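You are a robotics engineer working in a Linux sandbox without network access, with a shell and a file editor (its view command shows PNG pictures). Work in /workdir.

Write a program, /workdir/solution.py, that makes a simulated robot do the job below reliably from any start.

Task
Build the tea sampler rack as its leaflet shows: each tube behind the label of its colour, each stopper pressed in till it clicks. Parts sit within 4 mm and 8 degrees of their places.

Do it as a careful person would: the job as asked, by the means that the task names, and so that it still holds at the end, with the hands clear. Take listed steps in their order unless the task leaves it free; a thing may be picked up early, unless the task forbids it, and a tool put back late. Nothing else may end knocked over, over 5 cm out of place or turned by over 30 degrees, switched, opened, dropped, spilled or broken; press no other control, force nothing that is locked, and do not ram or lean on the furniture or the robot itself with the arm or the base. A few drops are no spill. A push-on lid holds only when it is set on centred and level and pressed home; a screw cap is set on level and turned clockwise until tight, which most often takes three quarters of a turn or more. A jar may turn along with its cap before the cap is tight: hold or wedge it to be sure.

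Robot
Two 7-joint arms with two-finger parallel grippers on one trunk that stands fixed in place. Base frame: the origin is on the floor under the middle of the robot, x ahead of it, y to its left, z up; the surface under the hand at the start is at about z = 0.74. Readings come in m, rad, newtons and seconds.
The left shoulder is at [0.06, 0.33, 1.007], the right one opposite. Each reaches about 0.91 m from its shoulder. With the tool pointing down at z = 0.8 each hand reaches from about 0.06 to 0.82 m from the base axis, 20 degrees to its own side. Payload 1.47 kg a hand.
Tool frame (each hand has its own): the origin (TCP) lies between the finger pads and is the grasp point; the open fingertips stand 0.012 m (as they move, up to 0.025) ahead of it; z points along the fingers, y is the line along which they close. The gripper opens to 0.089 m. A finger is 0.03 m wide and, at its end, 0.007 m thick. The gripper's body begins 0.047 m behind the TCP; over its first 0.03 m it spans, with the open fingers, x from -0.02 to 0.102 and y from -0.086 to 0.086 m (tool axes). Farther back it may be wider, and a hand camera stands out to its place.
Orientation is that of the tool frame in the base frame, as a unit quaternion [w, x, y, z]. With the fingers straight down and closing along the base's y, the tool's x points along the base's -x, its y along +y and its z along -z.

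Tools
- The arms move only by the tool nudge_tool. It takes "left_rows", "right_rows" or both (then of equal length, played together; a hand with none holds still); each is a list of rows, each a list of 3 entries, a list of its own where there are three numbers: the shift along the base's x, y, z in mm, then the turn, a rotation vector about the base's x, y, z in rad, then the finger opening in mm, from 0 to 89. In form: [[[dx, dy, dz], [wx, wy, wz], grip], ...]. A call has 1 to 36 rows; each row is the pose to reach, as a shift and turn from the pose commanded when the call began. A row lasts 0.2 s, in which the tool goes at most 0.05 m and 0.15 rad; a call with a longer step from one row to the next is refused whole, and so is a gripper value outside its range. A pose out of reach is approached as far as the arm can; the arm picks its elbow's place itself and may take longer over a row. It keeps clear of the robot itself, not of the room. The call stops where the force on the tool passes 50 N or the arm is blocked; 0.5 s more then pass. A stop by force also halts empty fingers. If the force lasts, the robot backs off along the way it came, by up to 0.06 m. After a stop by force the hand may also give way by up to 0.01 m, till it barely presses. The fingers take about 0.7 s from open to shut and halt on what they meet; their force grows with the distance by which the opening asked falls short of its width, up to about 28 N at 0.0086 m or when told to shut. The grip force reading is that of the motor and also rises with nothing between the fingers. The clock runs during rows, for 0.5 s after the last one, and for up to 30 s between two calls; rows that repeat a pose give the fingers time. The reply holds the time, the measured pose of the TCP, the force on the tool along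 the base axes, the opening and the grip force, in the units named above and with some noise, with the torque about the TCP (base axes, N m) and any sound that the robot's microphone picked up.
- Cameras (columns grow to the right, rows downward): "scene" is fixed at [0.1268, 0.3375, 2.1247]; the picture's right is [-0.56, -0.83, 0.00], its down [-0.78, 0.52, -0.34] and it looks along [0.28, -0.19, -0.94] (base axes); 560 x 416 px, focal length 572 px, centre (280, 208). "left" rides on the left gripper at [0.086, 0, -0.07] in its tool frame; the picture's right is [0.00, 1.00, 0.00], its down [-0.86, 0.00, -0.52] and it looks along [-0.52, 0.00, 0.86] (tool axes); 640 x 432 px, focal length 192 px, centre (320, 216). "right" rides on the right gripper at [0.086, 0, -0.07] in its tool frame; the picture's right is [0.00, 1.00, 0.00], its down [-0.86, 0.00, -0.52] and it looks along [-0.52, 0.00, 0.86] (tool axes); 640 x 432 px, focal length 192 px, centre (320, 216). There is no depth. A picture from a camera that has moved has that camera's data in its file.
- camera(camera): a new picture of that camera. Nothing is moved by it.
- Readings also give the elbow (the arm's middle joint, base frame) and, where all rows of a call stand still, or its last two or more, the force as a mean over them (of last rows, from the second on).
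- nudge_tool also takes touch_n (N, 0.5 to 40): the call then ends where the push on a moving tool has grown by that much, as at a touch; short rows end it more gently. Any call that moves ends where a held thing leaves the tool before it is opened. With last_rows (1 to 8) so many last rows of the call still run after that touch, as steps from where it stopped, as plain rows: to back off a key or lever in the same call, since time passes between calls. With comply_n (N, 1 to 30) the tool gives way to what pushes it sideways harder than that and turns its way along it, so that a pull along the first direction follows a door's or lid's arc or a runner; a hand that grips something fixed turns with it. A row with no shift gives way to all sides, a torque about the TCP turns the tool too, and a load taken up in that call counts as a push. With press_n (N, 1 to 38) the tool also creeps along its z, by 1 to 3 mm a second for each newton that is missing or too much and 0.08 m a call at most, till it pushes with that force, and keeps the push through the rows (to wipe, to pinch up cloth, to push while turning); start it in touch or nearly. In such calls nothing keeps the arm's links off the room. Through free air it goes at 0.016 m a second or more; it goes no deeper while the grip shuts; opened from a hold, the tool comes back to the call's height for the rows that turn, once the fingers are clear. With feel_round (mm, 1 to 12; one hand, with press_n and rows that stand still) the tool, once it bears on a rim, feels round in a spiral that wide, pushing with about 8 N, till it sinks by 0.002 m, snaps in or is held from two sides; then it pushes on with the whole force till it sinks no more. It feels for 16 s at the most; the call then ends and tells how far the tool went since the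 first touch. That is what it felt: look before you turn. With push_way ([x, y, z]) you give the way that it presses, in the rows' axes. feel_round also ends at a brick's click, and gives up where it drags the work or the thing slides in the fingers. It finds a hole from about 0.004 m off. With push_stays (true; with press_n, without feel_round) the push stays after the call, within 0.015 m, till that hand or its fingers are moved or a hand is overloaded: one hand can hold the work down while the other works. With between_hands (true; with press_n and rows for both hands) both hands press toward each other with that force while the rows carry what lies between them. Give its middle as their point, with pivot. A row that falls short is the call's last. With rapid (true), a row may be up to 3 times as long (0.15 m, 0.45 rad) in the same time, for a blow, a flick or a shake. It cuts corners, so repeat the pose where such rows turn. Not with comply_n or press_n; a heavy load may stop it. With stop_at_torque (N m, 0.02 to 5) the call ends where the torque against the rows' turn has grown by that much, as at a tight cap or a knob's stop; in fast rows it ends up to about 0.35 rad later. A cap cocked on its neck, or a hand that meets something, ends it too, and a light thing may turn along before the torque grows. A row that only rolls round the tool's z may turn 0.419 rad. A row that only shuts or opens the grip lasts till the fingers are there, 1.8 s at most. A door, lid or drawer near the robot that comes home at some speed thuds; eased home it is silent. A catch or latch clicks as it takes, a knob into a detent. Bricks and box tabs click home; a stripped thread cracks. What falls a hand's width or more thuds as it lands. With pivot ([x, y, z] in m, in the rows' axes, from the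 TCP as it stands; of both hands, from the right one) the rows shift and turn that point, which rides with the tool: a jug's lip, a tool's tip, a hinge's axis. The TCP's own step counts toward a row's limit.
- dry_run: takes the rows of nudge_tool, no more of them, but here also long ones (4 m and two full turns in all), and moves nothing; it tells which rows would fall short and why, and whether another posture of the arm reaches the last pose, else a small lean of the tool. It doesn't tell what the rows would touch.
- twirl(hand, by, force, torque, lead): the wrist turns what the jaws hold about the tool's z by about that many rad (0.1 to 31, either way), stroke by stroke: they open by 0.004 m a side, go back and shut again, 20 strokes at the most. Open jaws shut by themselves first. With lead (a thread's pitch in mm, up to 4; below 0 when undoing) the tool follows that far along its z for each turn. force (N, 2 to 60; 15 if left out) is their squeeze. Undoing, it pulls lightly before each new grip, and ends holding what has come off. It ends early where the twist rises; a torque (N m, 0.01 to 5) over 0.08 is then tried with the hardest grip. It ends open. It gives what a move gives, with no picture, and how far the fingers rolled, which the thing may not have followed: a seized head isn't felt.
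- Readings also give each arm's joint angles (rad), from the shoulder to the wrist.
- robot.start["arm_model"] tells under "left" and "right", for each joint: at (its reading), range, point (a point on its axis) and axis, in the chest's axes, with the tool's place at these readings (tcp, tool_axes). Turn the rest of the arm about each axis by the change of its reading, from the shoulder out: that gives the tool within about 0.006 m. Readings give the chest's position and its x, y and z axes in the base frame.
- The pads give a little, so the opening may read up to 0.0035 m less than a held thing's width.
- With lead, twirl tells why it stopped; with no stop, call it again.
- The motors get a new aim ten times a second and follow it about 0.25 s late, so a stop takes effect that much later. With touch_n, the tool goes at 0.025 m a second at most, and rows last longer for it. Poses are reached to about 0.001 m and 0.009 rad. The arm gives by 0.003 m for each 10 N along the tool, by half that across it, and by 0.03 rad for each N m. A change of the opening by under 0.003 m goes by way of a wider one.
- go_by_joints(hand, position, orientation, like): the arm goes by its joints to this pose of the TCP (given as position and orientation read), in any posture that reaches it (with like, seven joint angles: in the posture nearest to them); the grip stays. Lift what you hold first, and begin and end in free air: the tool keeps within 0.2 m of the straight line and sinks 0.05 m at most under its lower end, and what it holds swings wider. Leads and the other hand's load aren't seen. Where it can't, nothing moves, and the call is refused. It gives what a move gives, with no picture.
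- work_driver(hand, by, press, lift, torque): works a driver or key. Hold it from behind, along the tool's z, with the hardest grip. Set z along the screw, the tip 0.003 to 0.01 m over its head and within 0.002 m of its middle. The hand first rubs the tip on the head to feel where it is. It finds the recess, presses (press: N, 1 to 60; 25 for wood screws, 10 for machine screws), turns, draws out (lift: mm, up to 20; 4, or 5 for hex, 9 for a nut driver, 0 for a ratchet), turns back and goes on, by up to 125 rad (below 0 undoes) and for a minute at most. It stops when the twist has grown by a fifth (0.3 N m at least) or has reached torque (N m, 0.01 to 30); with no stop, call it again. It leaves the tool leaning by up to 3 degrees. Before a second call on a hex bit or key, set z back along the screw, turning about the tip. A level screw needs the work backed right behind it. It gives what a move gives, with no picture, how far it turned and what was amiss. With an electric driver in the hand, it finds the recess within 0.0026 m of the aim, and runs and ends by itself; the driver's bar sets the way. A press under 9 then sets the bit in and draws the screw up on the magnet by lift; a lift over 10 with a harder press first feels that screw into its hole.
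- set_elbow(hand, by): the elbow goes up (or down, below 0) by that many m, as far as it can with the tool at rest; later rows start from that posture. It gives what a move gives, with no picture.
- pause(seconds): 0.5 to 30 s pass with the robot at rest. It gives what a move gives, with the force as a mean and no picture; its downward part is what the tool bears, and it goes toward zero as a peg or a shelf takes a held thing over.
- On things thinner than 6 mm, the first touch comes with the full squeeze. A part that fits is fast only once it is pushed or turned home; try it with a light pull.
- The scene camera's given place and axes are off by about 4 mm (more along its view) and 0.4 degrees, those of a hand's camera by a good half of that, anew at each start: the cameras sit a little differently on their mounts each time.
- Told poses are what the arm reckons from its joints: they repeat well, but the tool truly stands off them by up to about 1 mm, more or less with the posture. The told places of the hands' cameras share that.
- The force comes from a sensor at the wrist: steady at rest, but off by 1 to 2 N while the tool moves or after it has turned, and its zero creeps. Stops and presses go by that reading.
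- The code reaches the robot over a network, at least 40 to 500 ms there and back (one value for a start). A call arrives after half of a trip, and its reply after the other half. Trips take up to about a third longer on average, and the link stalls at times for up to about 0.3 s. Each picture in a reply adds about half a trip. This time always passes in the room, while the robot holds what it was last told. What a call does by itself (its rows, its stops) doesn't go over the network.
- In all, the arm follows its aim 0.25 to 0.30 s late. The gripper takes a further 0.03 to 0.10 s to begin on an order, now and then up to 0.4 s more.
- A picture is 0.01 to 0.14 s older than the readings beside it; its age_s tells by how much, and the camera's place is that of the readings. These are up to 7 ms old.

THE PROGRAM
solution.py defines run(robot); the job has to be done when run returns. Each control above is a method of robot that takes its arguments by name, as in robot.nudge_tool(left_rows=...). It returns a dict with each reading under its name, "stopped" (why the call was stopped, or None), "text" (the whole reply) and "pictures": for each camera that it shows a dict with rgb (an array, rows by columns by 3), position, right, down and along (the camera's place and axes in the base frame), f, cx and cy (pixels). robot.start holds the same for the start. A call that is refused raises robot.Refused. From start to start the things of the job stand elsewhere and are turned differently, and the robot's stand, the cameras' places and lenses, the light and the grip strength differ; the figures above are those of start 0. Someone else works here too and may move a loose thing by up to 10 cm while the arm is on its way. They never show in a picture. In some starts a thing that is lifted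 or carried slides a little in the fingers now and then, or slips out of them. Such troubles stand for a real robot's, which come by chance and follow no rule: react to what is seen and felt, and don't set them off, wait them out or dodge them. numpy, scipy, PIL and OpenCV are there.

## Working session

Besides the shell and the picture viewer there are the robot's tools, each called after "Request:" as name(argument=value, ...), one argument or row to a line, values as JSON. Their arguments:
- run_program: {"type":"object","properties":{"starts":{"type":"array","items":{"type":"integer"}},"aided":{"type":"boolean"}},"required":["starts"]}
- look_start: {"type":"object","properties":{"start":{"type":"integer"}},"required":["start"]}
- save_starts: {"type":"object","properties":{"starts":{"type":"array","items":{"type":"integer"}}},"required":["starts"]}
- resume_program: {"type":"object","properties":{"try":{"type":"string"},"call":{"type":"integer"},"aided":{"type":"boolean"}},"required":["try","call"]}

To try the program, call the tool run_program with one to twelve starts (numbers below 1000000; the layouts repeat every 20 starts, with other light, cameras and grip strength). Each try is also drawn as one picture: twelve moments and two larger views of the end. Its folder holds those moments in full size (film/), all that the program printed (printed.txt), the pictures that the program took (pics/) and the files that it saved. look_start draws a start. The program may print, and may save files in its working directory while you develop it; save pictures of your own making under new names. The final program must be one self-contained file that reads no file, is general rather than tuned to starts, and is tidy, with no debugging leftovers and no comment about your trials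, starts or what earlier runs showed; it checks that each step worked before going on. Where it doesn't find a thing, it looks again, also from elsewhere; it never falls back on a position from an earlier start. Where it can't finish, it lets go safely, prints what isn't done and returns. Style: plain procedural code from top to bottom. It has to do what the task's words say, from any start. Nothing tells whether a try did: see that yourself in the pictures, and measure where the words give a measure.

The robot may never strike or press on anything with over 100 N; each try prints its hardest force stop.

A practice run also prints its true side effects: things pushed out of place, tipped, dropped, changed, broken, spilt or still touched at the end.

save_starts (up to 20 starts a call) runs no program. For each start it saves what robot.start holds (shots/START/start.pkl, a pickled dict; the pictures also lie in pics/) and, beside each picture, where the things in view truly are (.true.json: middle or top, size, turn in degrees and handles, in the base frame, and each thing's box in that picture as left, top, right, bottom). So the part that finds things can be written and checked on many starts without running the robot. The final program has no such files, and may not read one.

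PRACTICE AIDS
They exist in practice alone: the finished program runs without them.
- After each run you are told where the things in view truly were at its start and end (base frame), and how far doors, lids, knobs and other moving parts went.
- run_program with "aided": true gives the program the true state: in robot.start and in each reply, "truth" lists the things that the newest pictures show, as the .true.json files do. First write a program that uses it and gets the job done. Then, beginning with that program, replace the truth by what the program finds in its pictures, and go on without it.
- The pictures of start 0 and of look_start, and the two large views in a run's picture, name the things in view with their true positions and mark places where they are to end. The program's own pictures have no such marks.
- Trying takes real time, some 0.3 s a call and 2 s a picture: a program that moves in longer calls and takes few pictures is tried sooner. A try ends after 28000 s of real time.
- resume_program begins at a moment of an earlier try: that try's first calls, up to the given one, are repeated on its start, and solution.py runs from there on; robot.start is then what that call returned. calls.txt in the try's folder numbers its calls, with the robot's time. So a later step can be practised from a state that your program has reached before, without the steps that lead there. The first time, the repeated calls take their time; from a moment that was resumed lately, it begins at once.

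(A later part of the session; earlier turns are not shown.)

View /workdir/tmp/scene0.png

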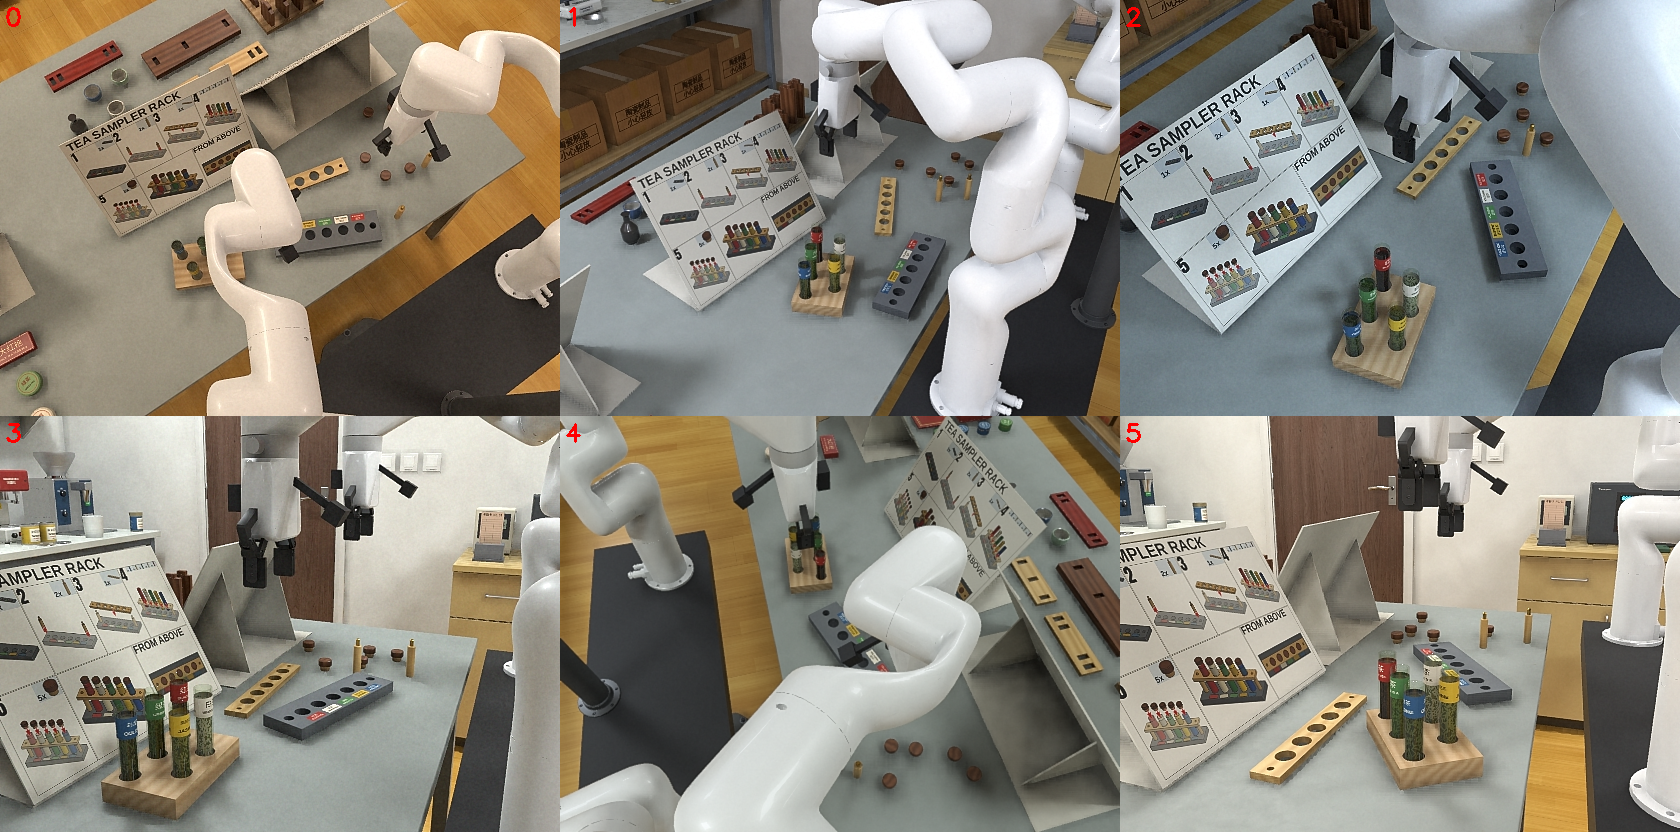

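View /workdir/tmp/leaf.png

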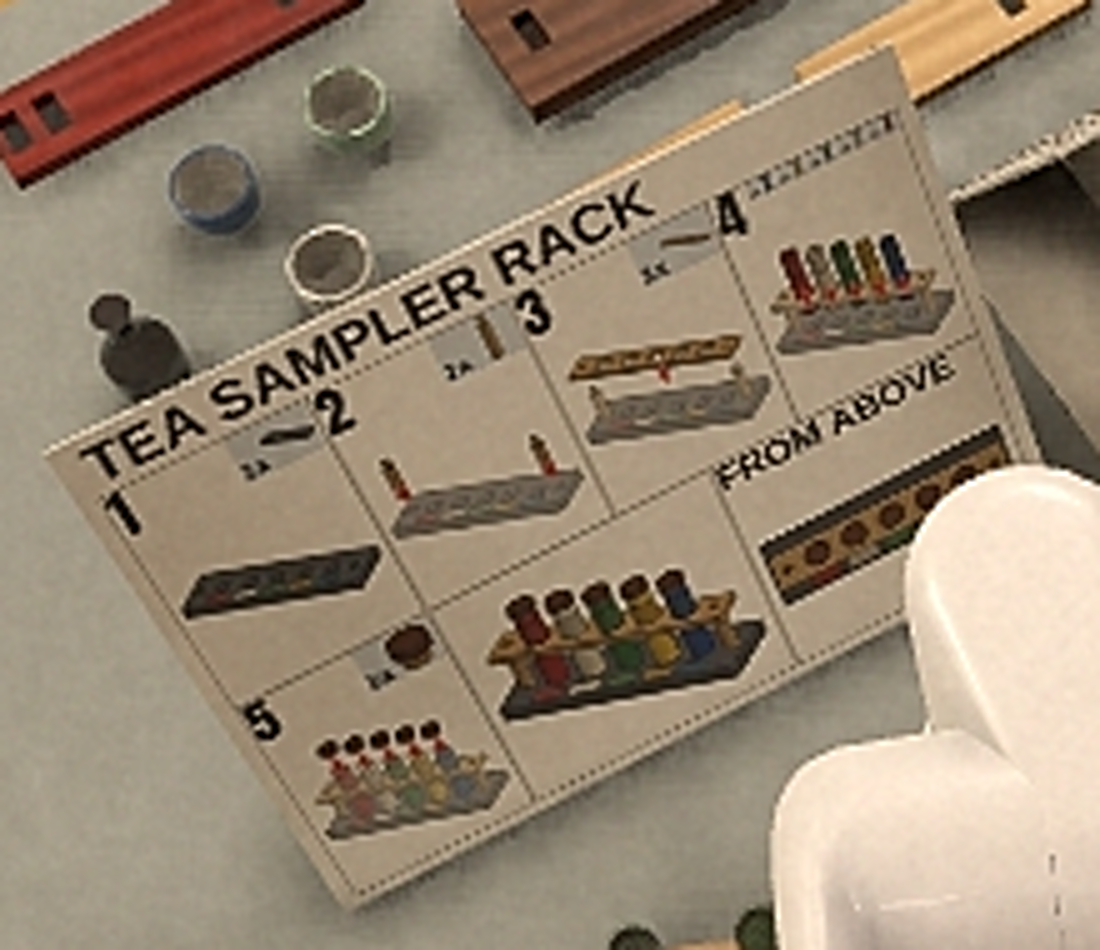

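View /workdir/tmp/scene6.png

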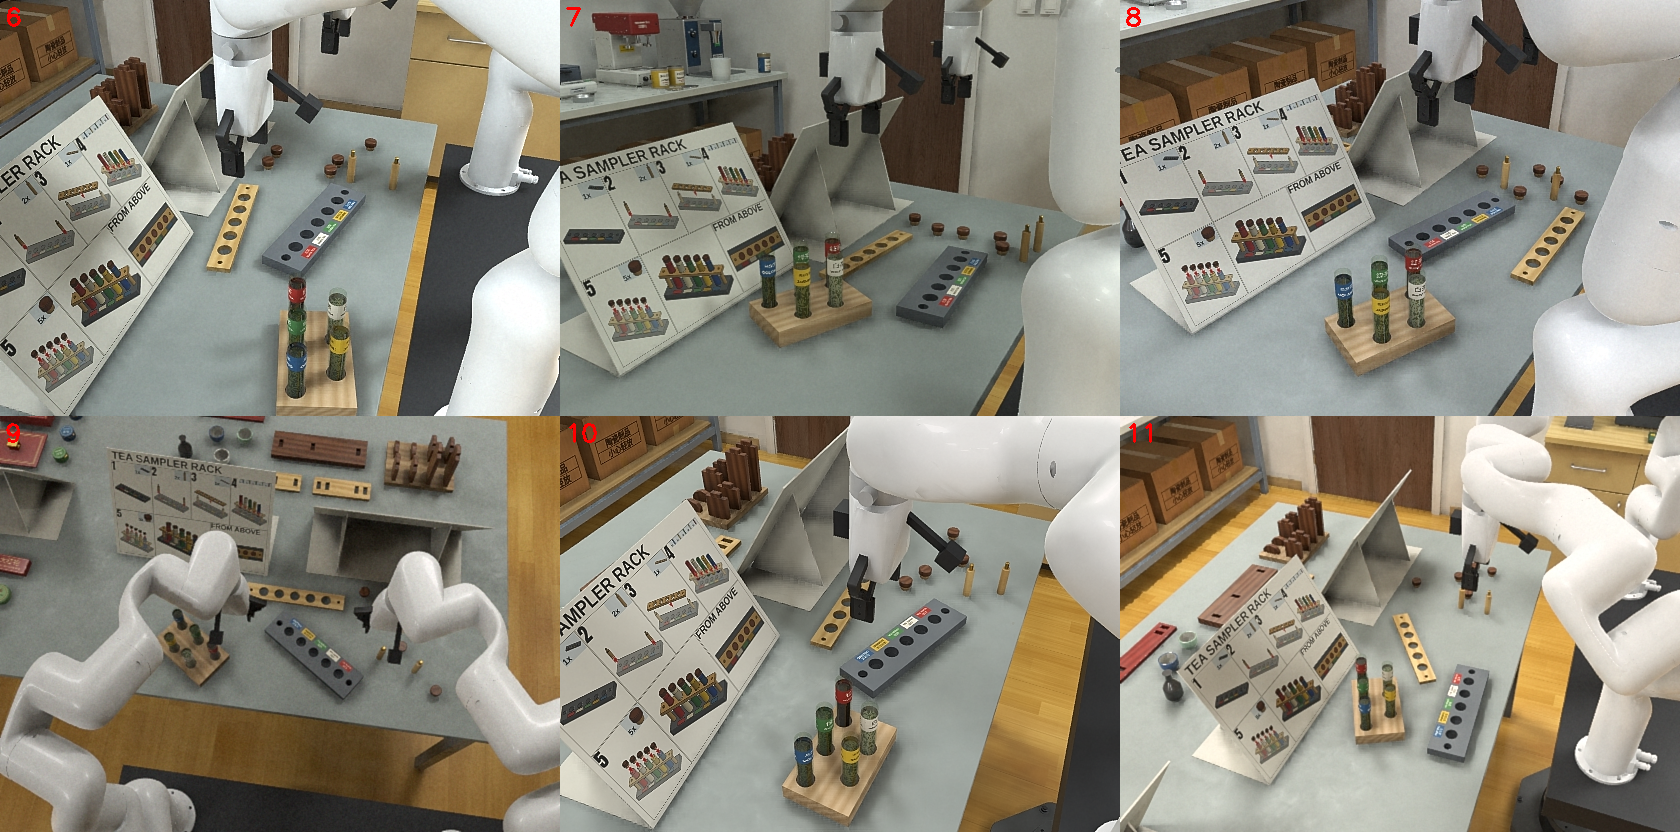

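View /workdir/tmp/scene12.png

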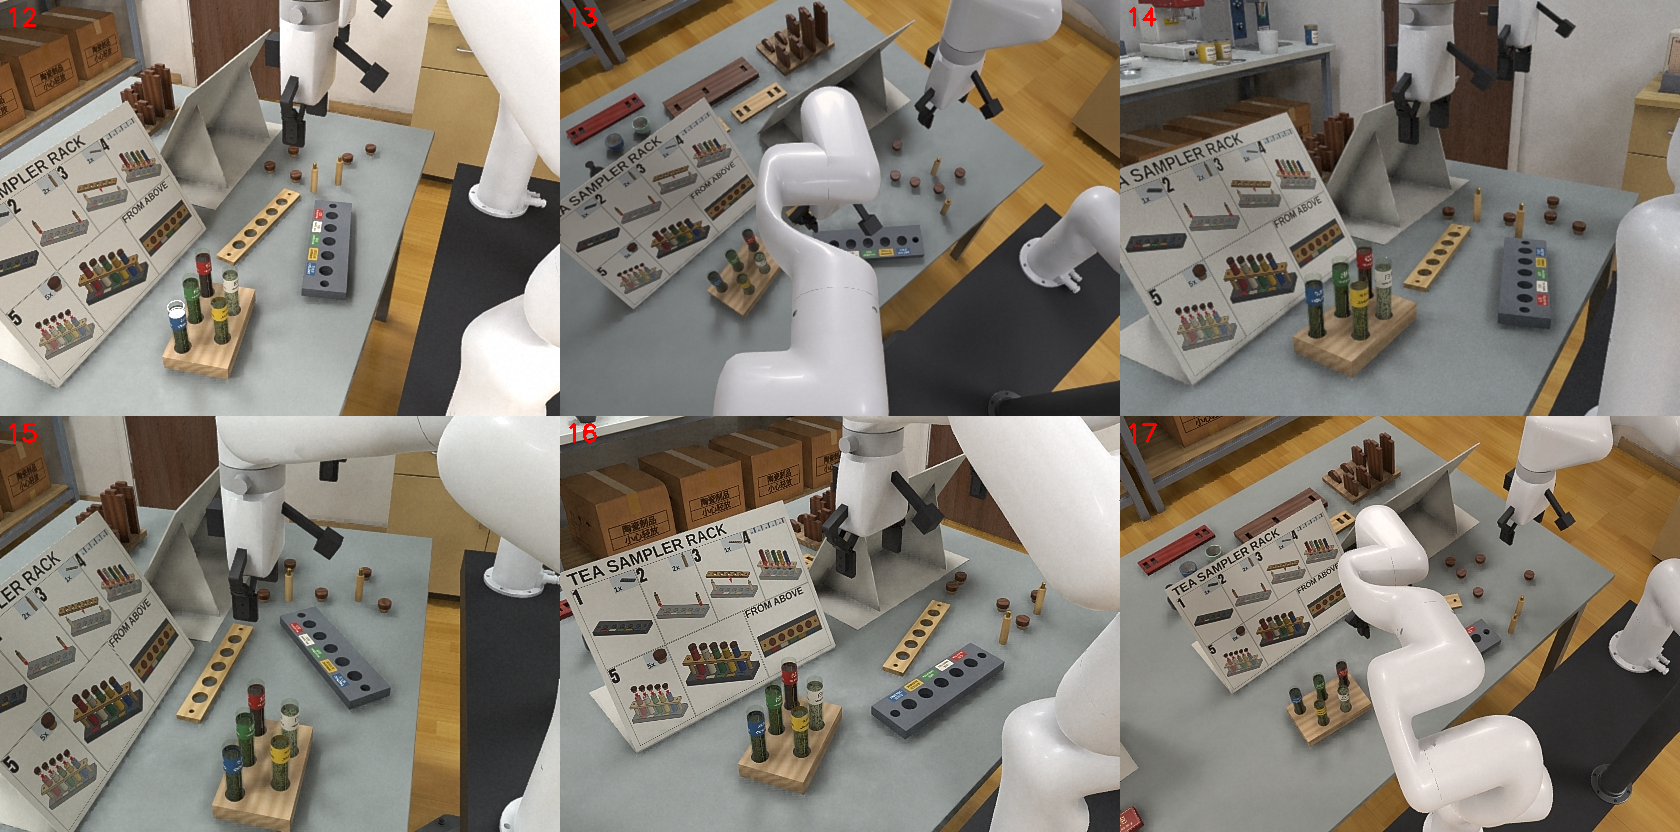

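```bash
cd /workdir; python3 -c "
import pickle,cv2,numpy as np
for cam in ['right','left']:
  ims=[]
  for s in range(20):
    d=pickle.load(open(f'shots/{s}/start.pkl','rb'))
    p=d['pictures'][cam]
    im=p['rgb'][:300,:,::-1].copy()
    cv2.putText(im,str(s),(5,25),0,0.8,(0,0,255),2)
    ims.append(im)
    print(s,cam,p['f'],p['cx'],p['cy'],p['rgb'].shape,d[cam+'_position'],d[cam+'_orientation'],d['chest position'],np.round(d['chest axes'][0],3), d[cam+'_joint angles'])
  for k in range(0,20,12):
    g=ims[k:k+12]
    while len(g)<12:g.append(np.zeros_like(ims[0]))
    cv2.imwrite(f'tmp/{cam}{k}.png',np.vstack([np.hstack(g[i:i+3]) for i in range(0,12,3)]))
"
```

```text
0 right 191.6 320.0 216.0 (432, 640, 3) [0.4311, -0.1683, 1.0616] [0.001, 0.0, 1.0, 0.0] [-0.0001, 0.0, 1.007] [1. 0. 0.] [1.475, -0.435, -0.867, 2.021, -0.332, 1.421, -2.433]
1 right 191.6 320.0 216.0 (432, 640, 3) [0.438, -0.3086, 1.0215] [0.0, 0.0, 1.0, 0.0] [-0.0001, 0.0, 1.0069] [1. 0. 0.] [1.159, -0.59, -0.881, 2.199, -0.454, 1.368, -2.674]
2 right 191.6 320.0 216.0 (432, 640, 3) [0.4005, -0.2838, 1.0922] [0.0, -0.001, 1.0, -0.002] [-0.0, 0.0002, 1.0071] [1. 0. 0.] [1.309, -0.749, -0.768, 2.08, -0.497, 1.644, -2.487]
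3 right 191.6 320.0 216.0 (432, 640, 3) [0.4119, -0.2114, 1.025] [0.0, 0.0, 1.0, -0.001] [-0.0002, 0.0, 1.0069] [1. 0. 0.] [1.375, -0.595, -0.833, 2.213, -0.438, 1.375, -2.414]
4 right 191.6 320.0 216.0 (432, 640, 3) [0.4853, -0.2226, 1.0069] [0.0, 0.0, 1.0, 0.0] [0.0001, -0.0002, 1.007] [1. 0. 0.] [1.796, -0.66, -1.239, 2.025, -0.628, 1.403, -2.384]
5 right 191.6 320.0 216.0 (432, 640, 3) [0.4408, -0.1404, 0.9927] [0.0, -0.001, 1.0, 0.0] [-0.0002, -0.0, 1.0068] [1. 0. 0.] [1.237, -0.222, -0.719, 2.14, -0.157, 1.173, -2.55]
6 right 191.6 320.0 216.0 (432, 640, 3) [0.4002, -0.2324, 1.0477] [0.0, 0.0, 1.0, 0.0] [-0.0002, -0.0001, 1.0071] [1. 0. 0.] [1.333, -0.672, -0.78, 2.197, -0.456, 1.47, -2.417]
7 right 191.6 320.0 216.0 (432, 640, 3) [0.481, -0.4491, 1.0248] [0.002, 0.003, 1.0, 0.002] [0.0001, -0.0002, 1.0072] [1. 0. 0.] [-1.065, -0.192, 0.724, 2.026, 0.138, 1.26, 2.759]
8 right 191.6 320.0 216.0 (432, 640, 3) [0.4138, -0.327, 1.0447] [0.001, 0.0, 1.0, 0.0] [0.0001, 0.0001, 1.007] [1. 0. 0.] [1.073, -0.684, -0.789, 2.206, -0.468, 1.466, -2.679]
9 right 191.6 320.0 216.0 (432, 640, 3) [0.4944, -0.1072, 1.0083] [0.0, 0.0, 1.0, 0.0] [0.0, 0.0, 1.0071] [1. 0. 0.] [0.278, 0.038, 0.199, 1.878, -0.009, 1.225, -2.662]
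10 right 191.6 320.0 216.0 (432, 640, 3) [0.4416, -0.1405, 1.0146] [0.0, 0.0, 1.0, -0.001] [-0.0001, 0.0, 1.0071] [1. 0. 0.] [1.454, -0.288, -0.892, 2.082, -0.236, 1.253, -2.484]
11 right 191.6 320.0 216.0 (432, 640, 3) [0.4523, -0.0989, 1.0249] [0.0, 0.0, 1.0, 0.0] [0.0, -0.0001, 1.007] [1. 0. 0.] [0.531, -0.077, 0.002, 1.96, 0.0, 1.258, -2.609]
12 right 191.6 320.0 216.0 (432, 640, 3) [0.4592, -0.3154, 1.0523] [0.0, -0.002, 1.0, -0.002] [-0.0001, -0.0001, 1.007] [1. 0. 0.] [1.112, -0.468, -0.871, 2.061, -0.36, 1.408, -2.786]
13 right 191.6 320.0 216.0 (432, 640, 3) [0.4063, -0.2216, 1.0915] [0.0, 0.0, 1.0, 0.0] [0.0001, 0.0, 1.007] [1. 0. 0.] [1.37, -0.611, -0.763, 2.046, -0.408, 1.566, -2.433]
14 right 191.6 320.0 216.0 (432, 640, 3) [0.4225, -0.189, 1.0666] [0.001, 0.0, 1.0, 0.0] [-0.0, -0.0001, 1.0071] [1. 0. 0.] [1.431, -0.508, -0.829, 2.053, -0.37, 1.456, -2.428]
15 right 191.6 320.0 216.0 (432, 640, 3) [0.443, -0.1339, 1.0457] [0.0, 0.001, 1.0, 0.0] [0.0001, -0.0, 1.007] [1. 0. 0.] [0.969, -0.185, -0.452, 1.993, -0.082, 1.318, -2.597]
16 right 191.6 320.0 216.0 (432, 640, 3) [0.4355, -0.1565, 1.0414] [0.0, 0.0, 1.0, 0.0] [0.0001, 0.0001, 1.007] [1. 0. 0.] [1.45, -0.37, -0.867, 2.053, -0.288, 1.346, -2.459]
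17 right 191.6 320.0 216.0 (432, 640, 3) [0.3599, -0.1536, 1.0848] [0.001, -0.003, 1.0, -0.002] [-0.0001, -0.0001, 1.007] [1. 0. 0.] [1.023, -0.482, -0.372, 2.124, -0.173, 1.473, -2.438]
18 right 191.6 320.0 216.0 (432, 640, 3) [0.3805, -0.2626, 1.0892] [0.001, -0.001, 1.0, 0.0] [-0.0001, -0.0, 1.007] [1. 0. 0.] [1.293, -0.766, -0.703, 2.136, -0.468, 1.63, -2.429]
19 right 191.6 320.0 216.0 (432, 640, 3) [0.4185, -0.1967, 1.0207] [0.0, -0.001, 1.0, 0.0] [-0.0001, 0.0001, 1.007] [1. 0. 0.] [1.403, -0.538, -0.855, 2.194, -0.408, 1.34, -2.421]
0 left 191.6 320.0 216.0 (432, 640, 3) [0.4246, 0.1841, 1.0795] [0.0, -0.001, 1.0, 0.0] [-0.0001, 0.0, 1.007] [1. 0. 0.] [0.674, -0.3, -0.246, 2.016, -0.073, 1.419, -2.691]
1 left 191.6 320.0 216.0 (432, 640, 3) [0.4537, 0.0892, 1.0438] [0.0, 0.0, 1.0, 0.0] [-0.0001, 0.0, 1.0069] [1. 0. 0.] [0.503, -0.059, 0.045, 1.887, 0.003, 1.316, -2.595]
2 left 191.6 320.0 216.0 (432, 640, 3) [0.4441, 0.1307, 1.0248] [-0.001, 0.0, 1.0, 0.001] [-0.0, 0.0002, 1.0071] [1. 0. 0.] [0.881, -0.164, -0.374, 2.039, -0.063, 1.258, -2.611]
3 left 191.6 320.0 216.0 (432, 640, 3) [0.429, 0.1739, 1.0015] [-0.001, -0.001, 1.0, 0.0] [-0.0002, 0.0, 1.0069] [1. 0. 0.] [0.679, -0.26, -0.253, 2.203, -0.068, 1.192, -2.681]
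4 left 191.6 320.0 216.0 (432, 640, 3) [0.3814, 0.0863, 1.0569] [0.0, 0.001, 1.0, 0.0] [0.0001, -0.0002, 1.007] [1. 0. 0.] [0.864, -0.264, -0.188, 2.051, -0.049, 1.349, -2.449]
5 left 191.6 320.0 216.0 (432, 640, 3) [0.4114, 0.2119, 1.064] [0.0, 0.0, 1.0, 0.0] [-0.0002, -0.0, 1.0068] [1. 0. 0.] [0.654, -0.382, -0.271, 2.126, -0.101, 1.388, -2.719]
6 left 191.6 320.0 216.0 (432, 640, 3) [0.4416, 0.138, 1.0014] [0.0, 0.0, 1.0, 0.0] [-0.0002, -0.0001, 1.0071] [1. 0. 0.] [0.7, -0.166, -0.218, 2.115, -0.038, 1.189, -2.642]
7 left 191.6 320.0 216.0 (432, 640, 3) [0.462, 0.0292, 1.0352] [0.0, 0.0, 1.0, 0.0] [0.0001, -0.0002, 1.0072] [1. 0. 0.] [0.438, 0.08, 0.215, 1.752, -0.017, 1.311, -2.485]
8 left 191.6 320.0 216.0 (432, 640, 3) [0.3871, 0.0603, 1.0668] [0.0, 0.0, 1.0, 0.0] [0.0001, 0.0001, 1.007] [1. 0. 0.] [0.578, -0.188, 0.101, 1.955, 0.019, 1.374, -2.468]
9 left 191.6 320.0 216.0 (432, 640, 3) [0.484, 0.2424, 1.0112] [0.0, -0.001, 1.0, 0.0] [0.0, 0.0, 1.0071] [1. 0. 0.] [1.234, -0.262, -0.937, 2.068, -0.222, 1.239, -2.752]
10 left 191.6 320.0 216.0 (432, 640, 3) [0.4768, 0.2411, 1.0051] [0.0, 0.0, 1.0, 0.0] [-0.0001, 0.0, 1.0071] [1. 0. 0.] [1.567, -0.506, -1.147, 2.087, -0.476, 1.309, -2.536]
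11 left 191.6 320.0 216.0 (432, 640, 3) [0.389, 0.2512, 1.0905] [0.001, -0.001, 1.0, 0.0] [0.0, -0.0001, 1.007] [1. 0. 0.] [1.449, -0.803, -0.771, 2.098, -0.531, 1.665, -2.342]
12 left 191.6 320.0 216.0 (432, 640, 3) [0.3795, 0.0947, 1.0855] [-0.001, 0.0, 1.0, 0.0] [-0.0001, -0.0001, 1.007] [1. 0. 0.] [0.744, -0.276, -0.093, 1.984, -0.024, 1.433, -2.484]
13 left 191.6 320.0 216.0 (432, 640, 3) [0.3844, 0.0759, 1.07] [0.0, 0.0, 1.0, 0.0] [0.0001, 0.0, 1.007] [1. 0. 0.] [0.695, -0.227, -0.026, 1.984, -0.005, 1.384, -2.471]
14 left 191.6 320.0 216.0 (432, 640, 3) [0.4341, 0.1604, 1.032] [-0.001, -0.001, 1.0, 0.0] [-0.0, -0.0001, 1.0071] [1. 0. 0.] [0.693, -0.236, -0.241, 2.094, -0.058, 1.279, -2.663]
15 left 191.6 320.0 216.0 (432, 640, 3) [0.4768, 0.2409, 1.0042] [0.001, 0.0, 1.0, 0.0] [0.0001, -0.0, 1.007] [1. 0. 0.] [1.567, -0.508, -1.147, 2.091, -0.478, 1.307, -2.534]
16 left 191.6 320.0 216.0 (432, 640, 3) [0.4063, 0.2222, 1.0526] [0.0, -0.001, 1.0, 0.0] [0.0001, 0.0001, 1.007] [1. 0. 0.] [0.646, -0.415, -0.281, 2.182, -0.115, 1.361, -2.728]
17 left 191.6 320.0 216.0 (432, 640, 3) [0.4181, 0.1981, 1.0247] [0.0, 0.0, 1.0, 0.0] [-0.0001, -0.0001, 1.007] [1. 0. 0.] [0.67, -0.339, -0.274, 2.203, -0.094, 1.269, -2.702]
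18 left 191.6 320.0 216.0 (432, 640, 3) [0.4514, 0.1024, 1.0181] [0.0, 0.0, 1.0, 0.0] [-0.0001, -0.0, 1.007] [1. 0. 0.] [0.478, -0.084, 0.047, 1.986, 0.003, 1.239, -2.618]
19 left 191.6 320.0 216.0 (432, 640, 3) [0.4409, 0.1401, 1.033] [0.0, 0.0, 1.0, 0.0] [-0.0001, 0.0001, 1.007] [1. 0. 0.] [0.705, -0.185, -0.223, 2.044, -0.042, 1.278, -2.644]
```

View /workdir/tmp/right0.png

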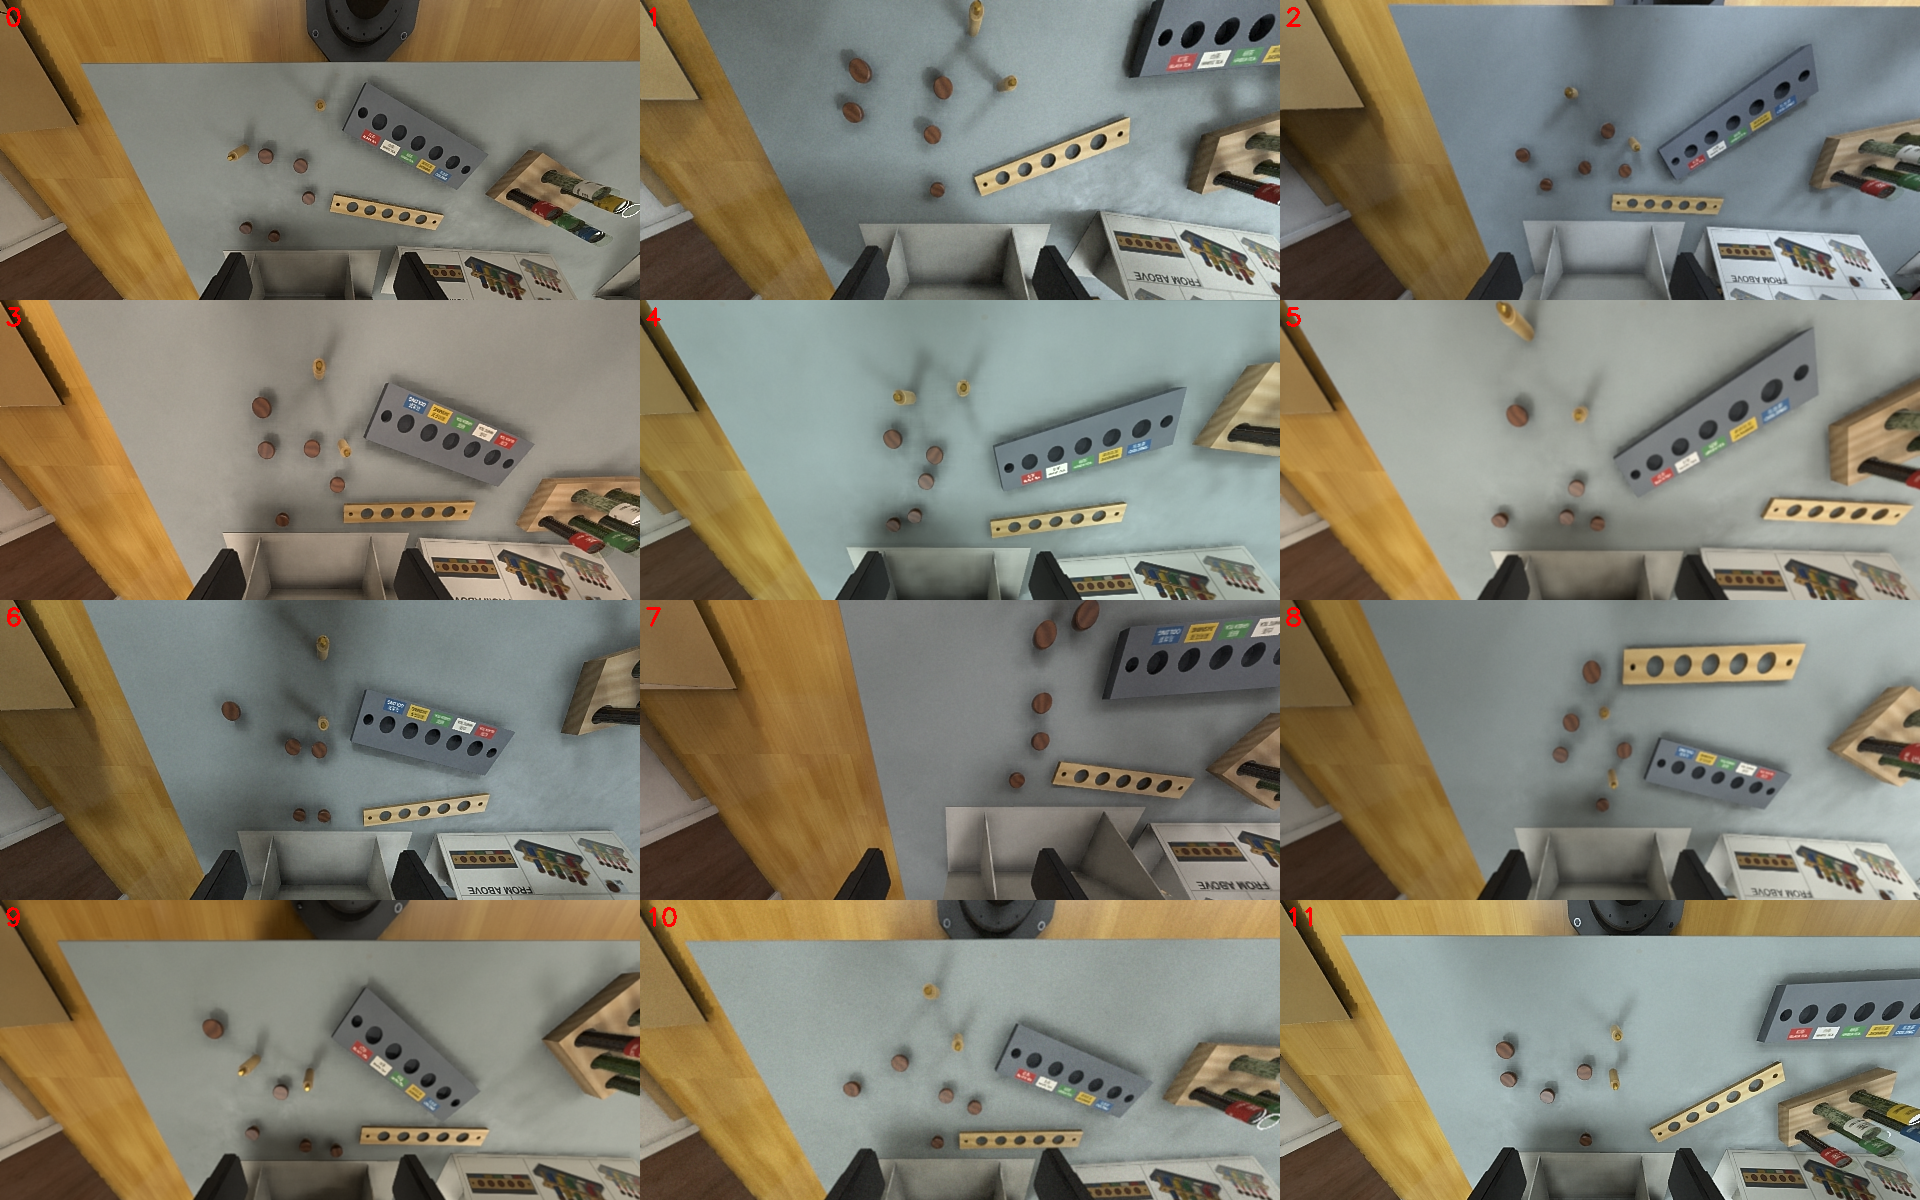

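```bash
cd /workdir; mkdir -p dev; cat > dev/base.py <<'EOF'
import numpy as np, cv2, pickle, time
from scipy.spatial.transform import Rotation as Rot
S={}
def keep(r):
    S['r']=r
    return r
def pose(h):
    r=S['r']; q=r[h+'_orientation']
    return np.array(r[h+'_position']), Rot.from_quat([q[1],q[2],q[3],q[0]]).as_matrix()
def down(yaw, pitch=0.0):
    # pitch>0 : fingers lean toward the camera side (tool +x)
    return (Rot.from_euler('z',yaw)*Rot.from_matrix(np.diag([-1.,1,-1]))*Rot.from_euler('y',pitch)).as_matrix()
def move(robot,h,p,R=None,grip=None,step=0.045,**kw):
    p0,R0=pose(h)
    if R is None: R=R0
    if grip is None: grip=S.get('g'+h,89)
    S['g'+h]=grip
    d=np.array(p)-p0; w=Rot.from_matrix(R@R0.T).as_rotvec()
    n=int(max(1,np.ceil(np.linalg.norm(d)/step),np.ceil(np.linalg.norm(w)/0.14)))
    rows=[[list(d*1000*(i+1)/n),list(w*(i+1)/n),grip] for i in range(n)]
    r=keep(robot.nudge_tool(**{h+'_rows':rows},**kw))
    p1,R1=pose(h)
    print('move',h,np.round(p,4),'err mm',np.round((p1-p)*1000,1),'rot',np.round(Rot.from_matrix(R1@R.T).as_rotvec(),4),'F',r[h+'_force'],'open',r[h+'_opening'],r['stopped'],'t',r['t'])
    return r
def shot(robot,h,name):
    r=robot.camera(camera=h)
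    pic=r['pictures'][h]
    pickle.dump(dict(pic=pic,truth=r.get('truth'),reply={k:v for k,v in r.items() if k not in('pictures','truth')},last={k:v for k,v in S['r'].items() if k not in('pictures','truth')}),open(name+'.pkl','wb'))
    return r
def things(r,name):
    t=r['truth']
    if isinstance(t,dict): t=t['things']
    return [x for x in t if name in x['name']]
EOF
cat dev/base.py > solution.py; cat >> solution.py <<'EOF'
def run(robot):
    keep(robot.start)
    print(type(robot.start['truth']), str(robot.start['truth'])[:600])
    print([a for a in dir(robot) if not a.startswith('_')])
    st=robot.start
    foot=things(st,'foot')[0]; rail=things(st,'rail')[0]; post=things(st,'post')[0]; stop=things(st,'stopper')[0]; blk=things(st,'block')[0]
    r=move(robot,'left',[0.35,0.35,1.05],down(0))
    print(r['text']); print(r.keys()); print(r['pictures'].keys())
    c=np.array(foot['centre']); 
    move(robot,'right',[c[0]+0.03,c[1],0.86],down(np.radians(foot['yaw']-90)))
    r=shot(robot,'right','foot1'); print(r['text']); print(r.keys())
    move(robot,'right',[c[0]+0.02,c[1],0.80],down(np.radians(foot['yaw']-90)))
    r=shot(robot,'right','foot2')
    move(robot,'right',[c[0]+0.02,c[1],0.88],down(np.radians(foot['yaw']-90)))
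    c=np.array(rail['centre'])
    move(robot,'right',[c[0],c[1],0.88],down(np.radians(rail['yaw']+90)))
    move(robot,'right',[c[0],c[1],0.79],down(np.radians(rail['yaw']+90)))
    r=shot(robot,'right','rail1')
    move(robot,'right',[c[0],c[1],0.88],down(0))
    c=np.array(post['centre'])
    move(robot,'right',[c[0],c[1],0.88],down(0))
    r=shot(robot,'right','post1')
    move(robot,'right',[c[0],c[1],0.79],down(0))
    r=shot(robot,'right','post2')
    move(robot,'right',[c[0],c[1],0.88],down(0))
    c=np.array(stop['centre'])
    move(robot,'right',[c[0],c[1],0.88],down(0))
    move(robot,'right',[c[0],c[1],0.765],down(0))
    r=shot(robot,'right','stop1')
    move(robot,'right',[c[0],c[1],0.88],down(0))
    c=np.array(blk['centre'])
    move(robot,'left',[c[0],c[1],0.95],down(0))
    r=shot(robot,'left','blk1')
    move(robot,'left',[c[0],c[1],0.89],down(0))
    r=shot(robot,'left','blk2')
    move(robot,'left',[c[0],c[1],1.0],down(0))
    move(robot,'left',[0.6,0.24,1.0],down(0,-0.6))
    r=shot(robot,'left','leaf1')
EOF
```

```text
(no output)
```

Request:
run_program(
  starts=[0],
  aided=true,
)

```text
start 0: the program ran to its end; ended at 32 s after 26 calls; force stops 0; side effects: none; picture: runs/002_start0/film.png
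truly, at the start (base frame, m): slate rack foot middle [0.411, 0.01, 0.751], turned 65.0 degrees; rack post middle [0.35, -0.17, 0.779], turned -60.0 degrees; rack post middle [0.424, -0.317, 0.779], turned -94.0 degrees; rack rail middle [0.568, -0.015, 0.745], turned -102.0 degrees; red sample tube middle [0.511, 0.231, 0.803], turned -115.0 degrees; cream sample tube middle [0.473, 0.281, 0.803], turned -115.0 degrees; green sample tube middle [0.537, 0.285, 0.803], turned -115.0 degrees; yellow sample tube middle [0.498, 0.336, 0.803], turned -115.0 degrees; blue sample tube middle [0.562, 0.34, 0.803], turned -115.0 degrees; tube stopper middle [0.524, -0.195, 0.752], turned -99.0 degrees; tube stopper middle [0.435, -0.274, 0.752], turned -54.0 degrees; tube stopper middle [0.628, -0.283, 0.752], turned -85.0 degrees; tube stopper middle [0.454, -0.208, 0.752], turned -98.0 degrees; tube stopper middle [0.603, -0.347, 0.752], turned -106.0 degrees; filling block middle [0.511, 0.297, 0.754], turned -115.0 degrees; leaflet middle [0.779, 0.234, 0.873], turned -94.0 degrees
truly, at the end (base frame, m): slate rack foot middle [0.411, 0.01, 0.751], turned 65.0 degrees; rack post middle [0.35, -0.17, 0.779], turned -60.0 degrees; rack post middle [0.424, -0.317, 0.779], turned -94.0 degrees; rack rail middle [0.568, -0.015, 0.745], turned -102.0 degrees; cream sample tube middle [0.473, 0.281, 0.803], turned -115.0 degrees; green sample tube middle [0.537, 0.285, 0.803], turned -115.0 degrees; yellow sample tube middle [0.498, 0.336, 0.803], turned -115.0 degrees; blue sample tube middle [0.562, 0.34, 0.803], turned -115.0 degrees; tube stopper middle [0.524, -0.195, 0.752], turned -99.0 degrees; tube stopper middle [0.435, -0.274, 0.752], turned -54.0 degrees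; tube stopper middle [0.628, -0.283, 0.752], turned -85.0 degrees; tube stopper middle [0.454, -0.208, 0.752], turned -98.0 degrees; tube stopper middle [0.603, -0.347, 0.752], turned -106.0 degrees; leaflet middle [0.779, 0.234, 0.873], turned -94.0 degrees; filling block middle [0.511, 0.297, 0.754], turned -115.0 degrees; leaflet middle [0.781, -0.22, 0.873], turned 90.0 degrees
 'text', 't', 'left_position', 'left_orientation', 'left_force', 'left_moment', 'left_opening', 'left_grasp_force', 'left_joint angles', 'left_elbow', 'right_position', 'right_orientation', 'right_force', 'right_moment', 'right_opening', 'right_grasp_force', 'right_joint angles', 'right_elbow', "left joints allow a turn about the tool's z of", 'chest position', 'chest axes', 'truth', 'pictures'])
dict_keys([])
move right [0.441 0.01  0.86 ] err mm [-0.5  0.1 -1.1] rot [-0.005   0.0052  0.0007] F [0.8, -0.9, 0.0] open 0.0888 None t 3.9
taken
dict_keys(['stopped', 'text', 'taken', 'truth', 'pictures'])
move right [0.431 0.01  0.8  ] err mm [ 0.6 -0.6  1.4] rot [ 0.0015 -0.0024 -0.0012] F [0.6, -0.9, 0.4] open 0.0888 None t 5.4
move right [0.431 0.01  0.88 ] err mm [-0.2  0.1  0. ] rot [ 0.005  -0.0052  0.0007] F [0.6, -0.9, 0.0] open 0.0888 None t 7.2
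move right [ 0.568 -0.015  0.88 ] err mm [-0.3 -0.5 -0.3] rot [-0.0036  0.0044  0.0012] F [0.7, -1.0, 0.2] open 0.0888 None t 8.9
move right [ 0.568 -0.015  0.79 ] err mm [ 0.6  0.6 -0.2] rot [-0.0016  0.0042  0.0012] F [0.4, -0.4, 0.1] open 0.0888 None t 10.2
move right [ 0.568 -0.015  0.88 ] err mm [-0.8 -0.4  0. ] rot [ 0.004 -0.006 -0.006] F [-0.1, -0.2, -0.2] open 0.0888 None t 11.9
move right [ 0.35 -0.17  0.88] err mm [-0.1  0.1  0.1] rot [ 0.    -0.004  0.002] F [0.1, 0.0, 0.1] open 0.0888 None t 14.1
move right [ 0.35 -0.17  0.79] err mm [-0.1 -0.4 -0.2] rot [-0.002  0.012  0.002] F [0.3, -0.1, 0.5] open 0.0888 None t 15.8
move right [ 0.35 -0.17  0.88] err mm [0.7 0.6 0.8] rot [ 0.006 -0.006 -0.004] F [0.4, -0.2, 0.3] open 0.0888 None t 17.6
move right [ 0.524 -0.195  0.88 ] err mm [ 0.2  0.1 -1.4] rot [-0.006  0.     0.002] F [0.2, -0.6, -0.1] open 0.0888 None t 19.3
move right [ 0.524 -0.195  0.765] err mm [ 0.2 -0.5  1. ] rot [ 0.004 -0.002  0.   ] F [0.8, 0.2, -0.2] open 0.0888 None t 20.7
move right [ 0.524 -0.195  0.88 ] err mm [-0.8  0.7  0. ] rot [-0.002 -0.004  0.   ] F [-0.3, -0.3, 0.0] open 0.0888 None t 22.6
move left [0.511 0.297 0.95 ] err mm [-0.5  0.2  0.1] rot [0.002 0.004 0.002] F [0.3, -0.1, -0.1] open 0.0888 None t 24.5
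move left [0.511 0.297 0.89 ] err mm [ 0.6 -0.2  0.2] rot [-0.002  0.    -0.006] F [0.1, 0.0, 0.0] open 0.0888 None t 27.6
move left [0.511 0.297 1.   ] err mm [-0.4 -0.1  0.4] rot [-0.004 -0.006  0.002] F [-0.4, 0.1, 0.0] open 0.0888 None t 29.3
move left [0.6  0.24 1.  ] err mm [ 0.3 -0.1 -0.8] rot [0.0051 0.0077 0.0037] F [0.7, -0.5, 0.3] open 0.0888 None t 31.1
```

```bash
cd /workdir; ls -R runs/002_start0 | head -60; head -c 2500 runs/002_start0/printed.txt; cat runs/002_start0/calls.txt | head -8; ls
```

```text
runs/002_start0:
blk1.pkl
blk2.pkl
calls.txt
film
film.png
foot1.pkl
foot2.pkl
leaf1.pkl
pics
post1.pkl
post2.pkl
printed.txt
rail1.pkl
solution.py
stop1.pkl

runs/002_start0/film:
00_0s.png
01_5s.png
02_5s.png
03_10s.png
04_10s.png
05_16s.png
06_16s.png
07_21s.png
08_21s.png
09_28s.png
10_28s.png
11_32s.png

runs/002_start0/pics:
000_left.json
000_left.png
000_right.json
000_right.png
000_scene.json
000_scene.png
003_right.json
003_right.png
006_right.json
006_right.png
010_right.json
010_right.png
014_right.json
014_right.png
017_right.json
017_right.png
021_right.json
021_right.png
025_left.json
025_left.png
028_left.json
028_left.png
031_left.json
031_left.png
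<class 'list'> [{'name': 'slate rack foot', 'centre': [0.411, 0.01, 0.751], 'size': [0.27, 0.08, 0.022], 'yaw': 65.0, 'tilt': 0, 'foot_top_z': [0.74, 0.762]}, {'name': 'rack post', 'centre': [0.35, -0.17, 0.779], 'size': [0.016, 0.016, 0.078], 'yaw': -60.0, 'tilt': 0, 'foot_top_z': [0.74, 0.818]}, {'name': 'rack post', 'centre': [0.424, -0.317, 0.779], 'size': [0.016, 0.016, 0.078], 'yaw': -94.0, 'tilt': 0, 'foot_top_z': [0.74, 0.818]}, {'name': 'rack rail', 'centre': [0.568, -0.015, 0.745], 'size': [0.264, 0.042, 0.01], 'yaw': -102.0, 'tilt': 0, 'foot_top_z': [0.74, 0.75]}, {'name': 'red sample tube', 'cent
['Refused', 'start']
move left [0.35 0.35 1.05] err mm [-0.2  0.  -0.4] rot [-0.002  0.     0.002] F [0.0, -0.1, -0.1] open 0.0888 None t 1.8
t: 1.8
left_position: [0.3498, 0.35, 1.0496]
left_orientation: [0.0, -0.001, 1.0, -0.001]
left_force: [0.0, -0.1, -0.1]
left_moment: [0.0, 0.01, 0.0]
left_opening: 0.0888
left_grasp_force: 0.1
left_joint angles: [0.508, -0.726, -0.407, 2.365, -0.265, 1.464, -2.915]
left_elbow: [-0.068, 0.4249, 1.2579]
right_position: [0.4311, -0.1682, 1.0616]
right_orientation: [0.001, -0.001, 1.0, 0.0]
right_force: [0.4, -0.3, 0.2]
right_moment: [0.04, 0.06, 0.0]
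right_opening: 0.0888
right_grasp_force: 0.1
right_joint angles: [1.475, -0.435, -0.867, 2.021, -0.332, 1.421, -2.435]
right_elbow: [0.091, -0.4261, 1.287]
left joints allow a turn about the tool's z of: [1.396, -6.283]
chest position: [-0.0001, 0.0, 1.007]
chest axes: [[1.0, 0.0001, 0.0], [-0.0001, 1.0, 0.0], [0.0, 0.0, 1.0]]
dict_keys(['stopped', 'text', 't', 'left_position', 'left_orientation', 'left_force', 'left_moment', 'left_opening', 'left_grasp_force', 'left_joint angles', 'left_elbow', 'right_position', 'right_orientation', 'right_force', 'right_moment', 'right_opening', 'right_grasp_force', 'right_joint angles', 'right_elbow', "left joints allow a turn about the tool's z of", 'chest position', 'chest axes', 'truth', 'pictures'])
dict_keys([])
move right [0.441 0.01  0.86 ] err mm [-0.5  0.1 -1.1] rot [-0.005   0.0052  0.0007] F [0.8, -0.9, 0.0] open 0.0888 None t 3.9
taken
dict_keys(['stopped', 'text', 'taken', 'truth', 'pictures'])
move right [0.431 0.01  0.8  ] err mm [ 0.6 -0.6  1.4] rot [ 0.0015 -0.0024 -0.0012] F [0.6, -0.9, 0.4] open 0.0888 None t 5.4
move right [0.431 0.01  0.88 ] err mm [-0.2  0.1  0. ] rot [ 0.005  -0.0052  0.0007] F [0.6, -0.9, 0.0] open 0.0888 None t 7.2
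move right [ 0.568 -0.015  0.88 ] err mm [-0.3 -0.5 -0.3] rot [-0.0036  0.00441 1.8 s nudge_tool
2 3.9 s nudge_tool
3 4.1 s camera
4 5.4 s nudge_tool
5 5.7 s camera
6 7.2 s nudge_tool
7 8.9 s nudge_tool
8 10.2 s nudge_tool
dev
pics
runs
shots
solution.py
start0
tmp
```

```bash
cd /workdir; cat > dev/mont.py <<'EOF'
import sys,pickle,cv2,numpy as np
out=sys.argv[1]; cols=int(sys.argv[2]); sc=float(sys.argv[3])
ims=[]
for f in sys.argv[4:]:
    im=pickle.load(open(f,'rb'))['pic']['rgb'][:,:,::-1].copy() if f.endswith('pkl') else cv2.imread(f)
    if sc!=1: im=cv2.resize(im,None,fx=sc,fy=sc,interpolation=cv2.INTER_CUBIC if sc>1 else cv2.INTER_AREA)
    cv2.putText(im,f.split('/')[-1][:-4],(5,20),0,0.6,(0,0,255),2)
    ims.append(im)
H=max(i.shape[0] for i in ims);W=max(i.shape[1] for i in ims)
ims=[cv2.copyMakeBorder(i,0,H-i.shape[0],0,W-i.shape[1],0) for i in ims]
while len(ims)%cols: ims.append(np.zeros_like(ims[0]))
cv2.imwrite(out,np.vstack([np.hstack(ims[i:i+cols]) for i in range(0,len(ims),cols)]))
EOF
cd runs/002_start0; python3 ../../dev/mont.py ../../tmp/m.png 3 1 foot1.pkl foot2.pkl rail1.pkl post1.pkl post2.pkl stop1.pkl blk1.pkl blk2.pkl leaf1.pkl
```

```text
(no output)
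```

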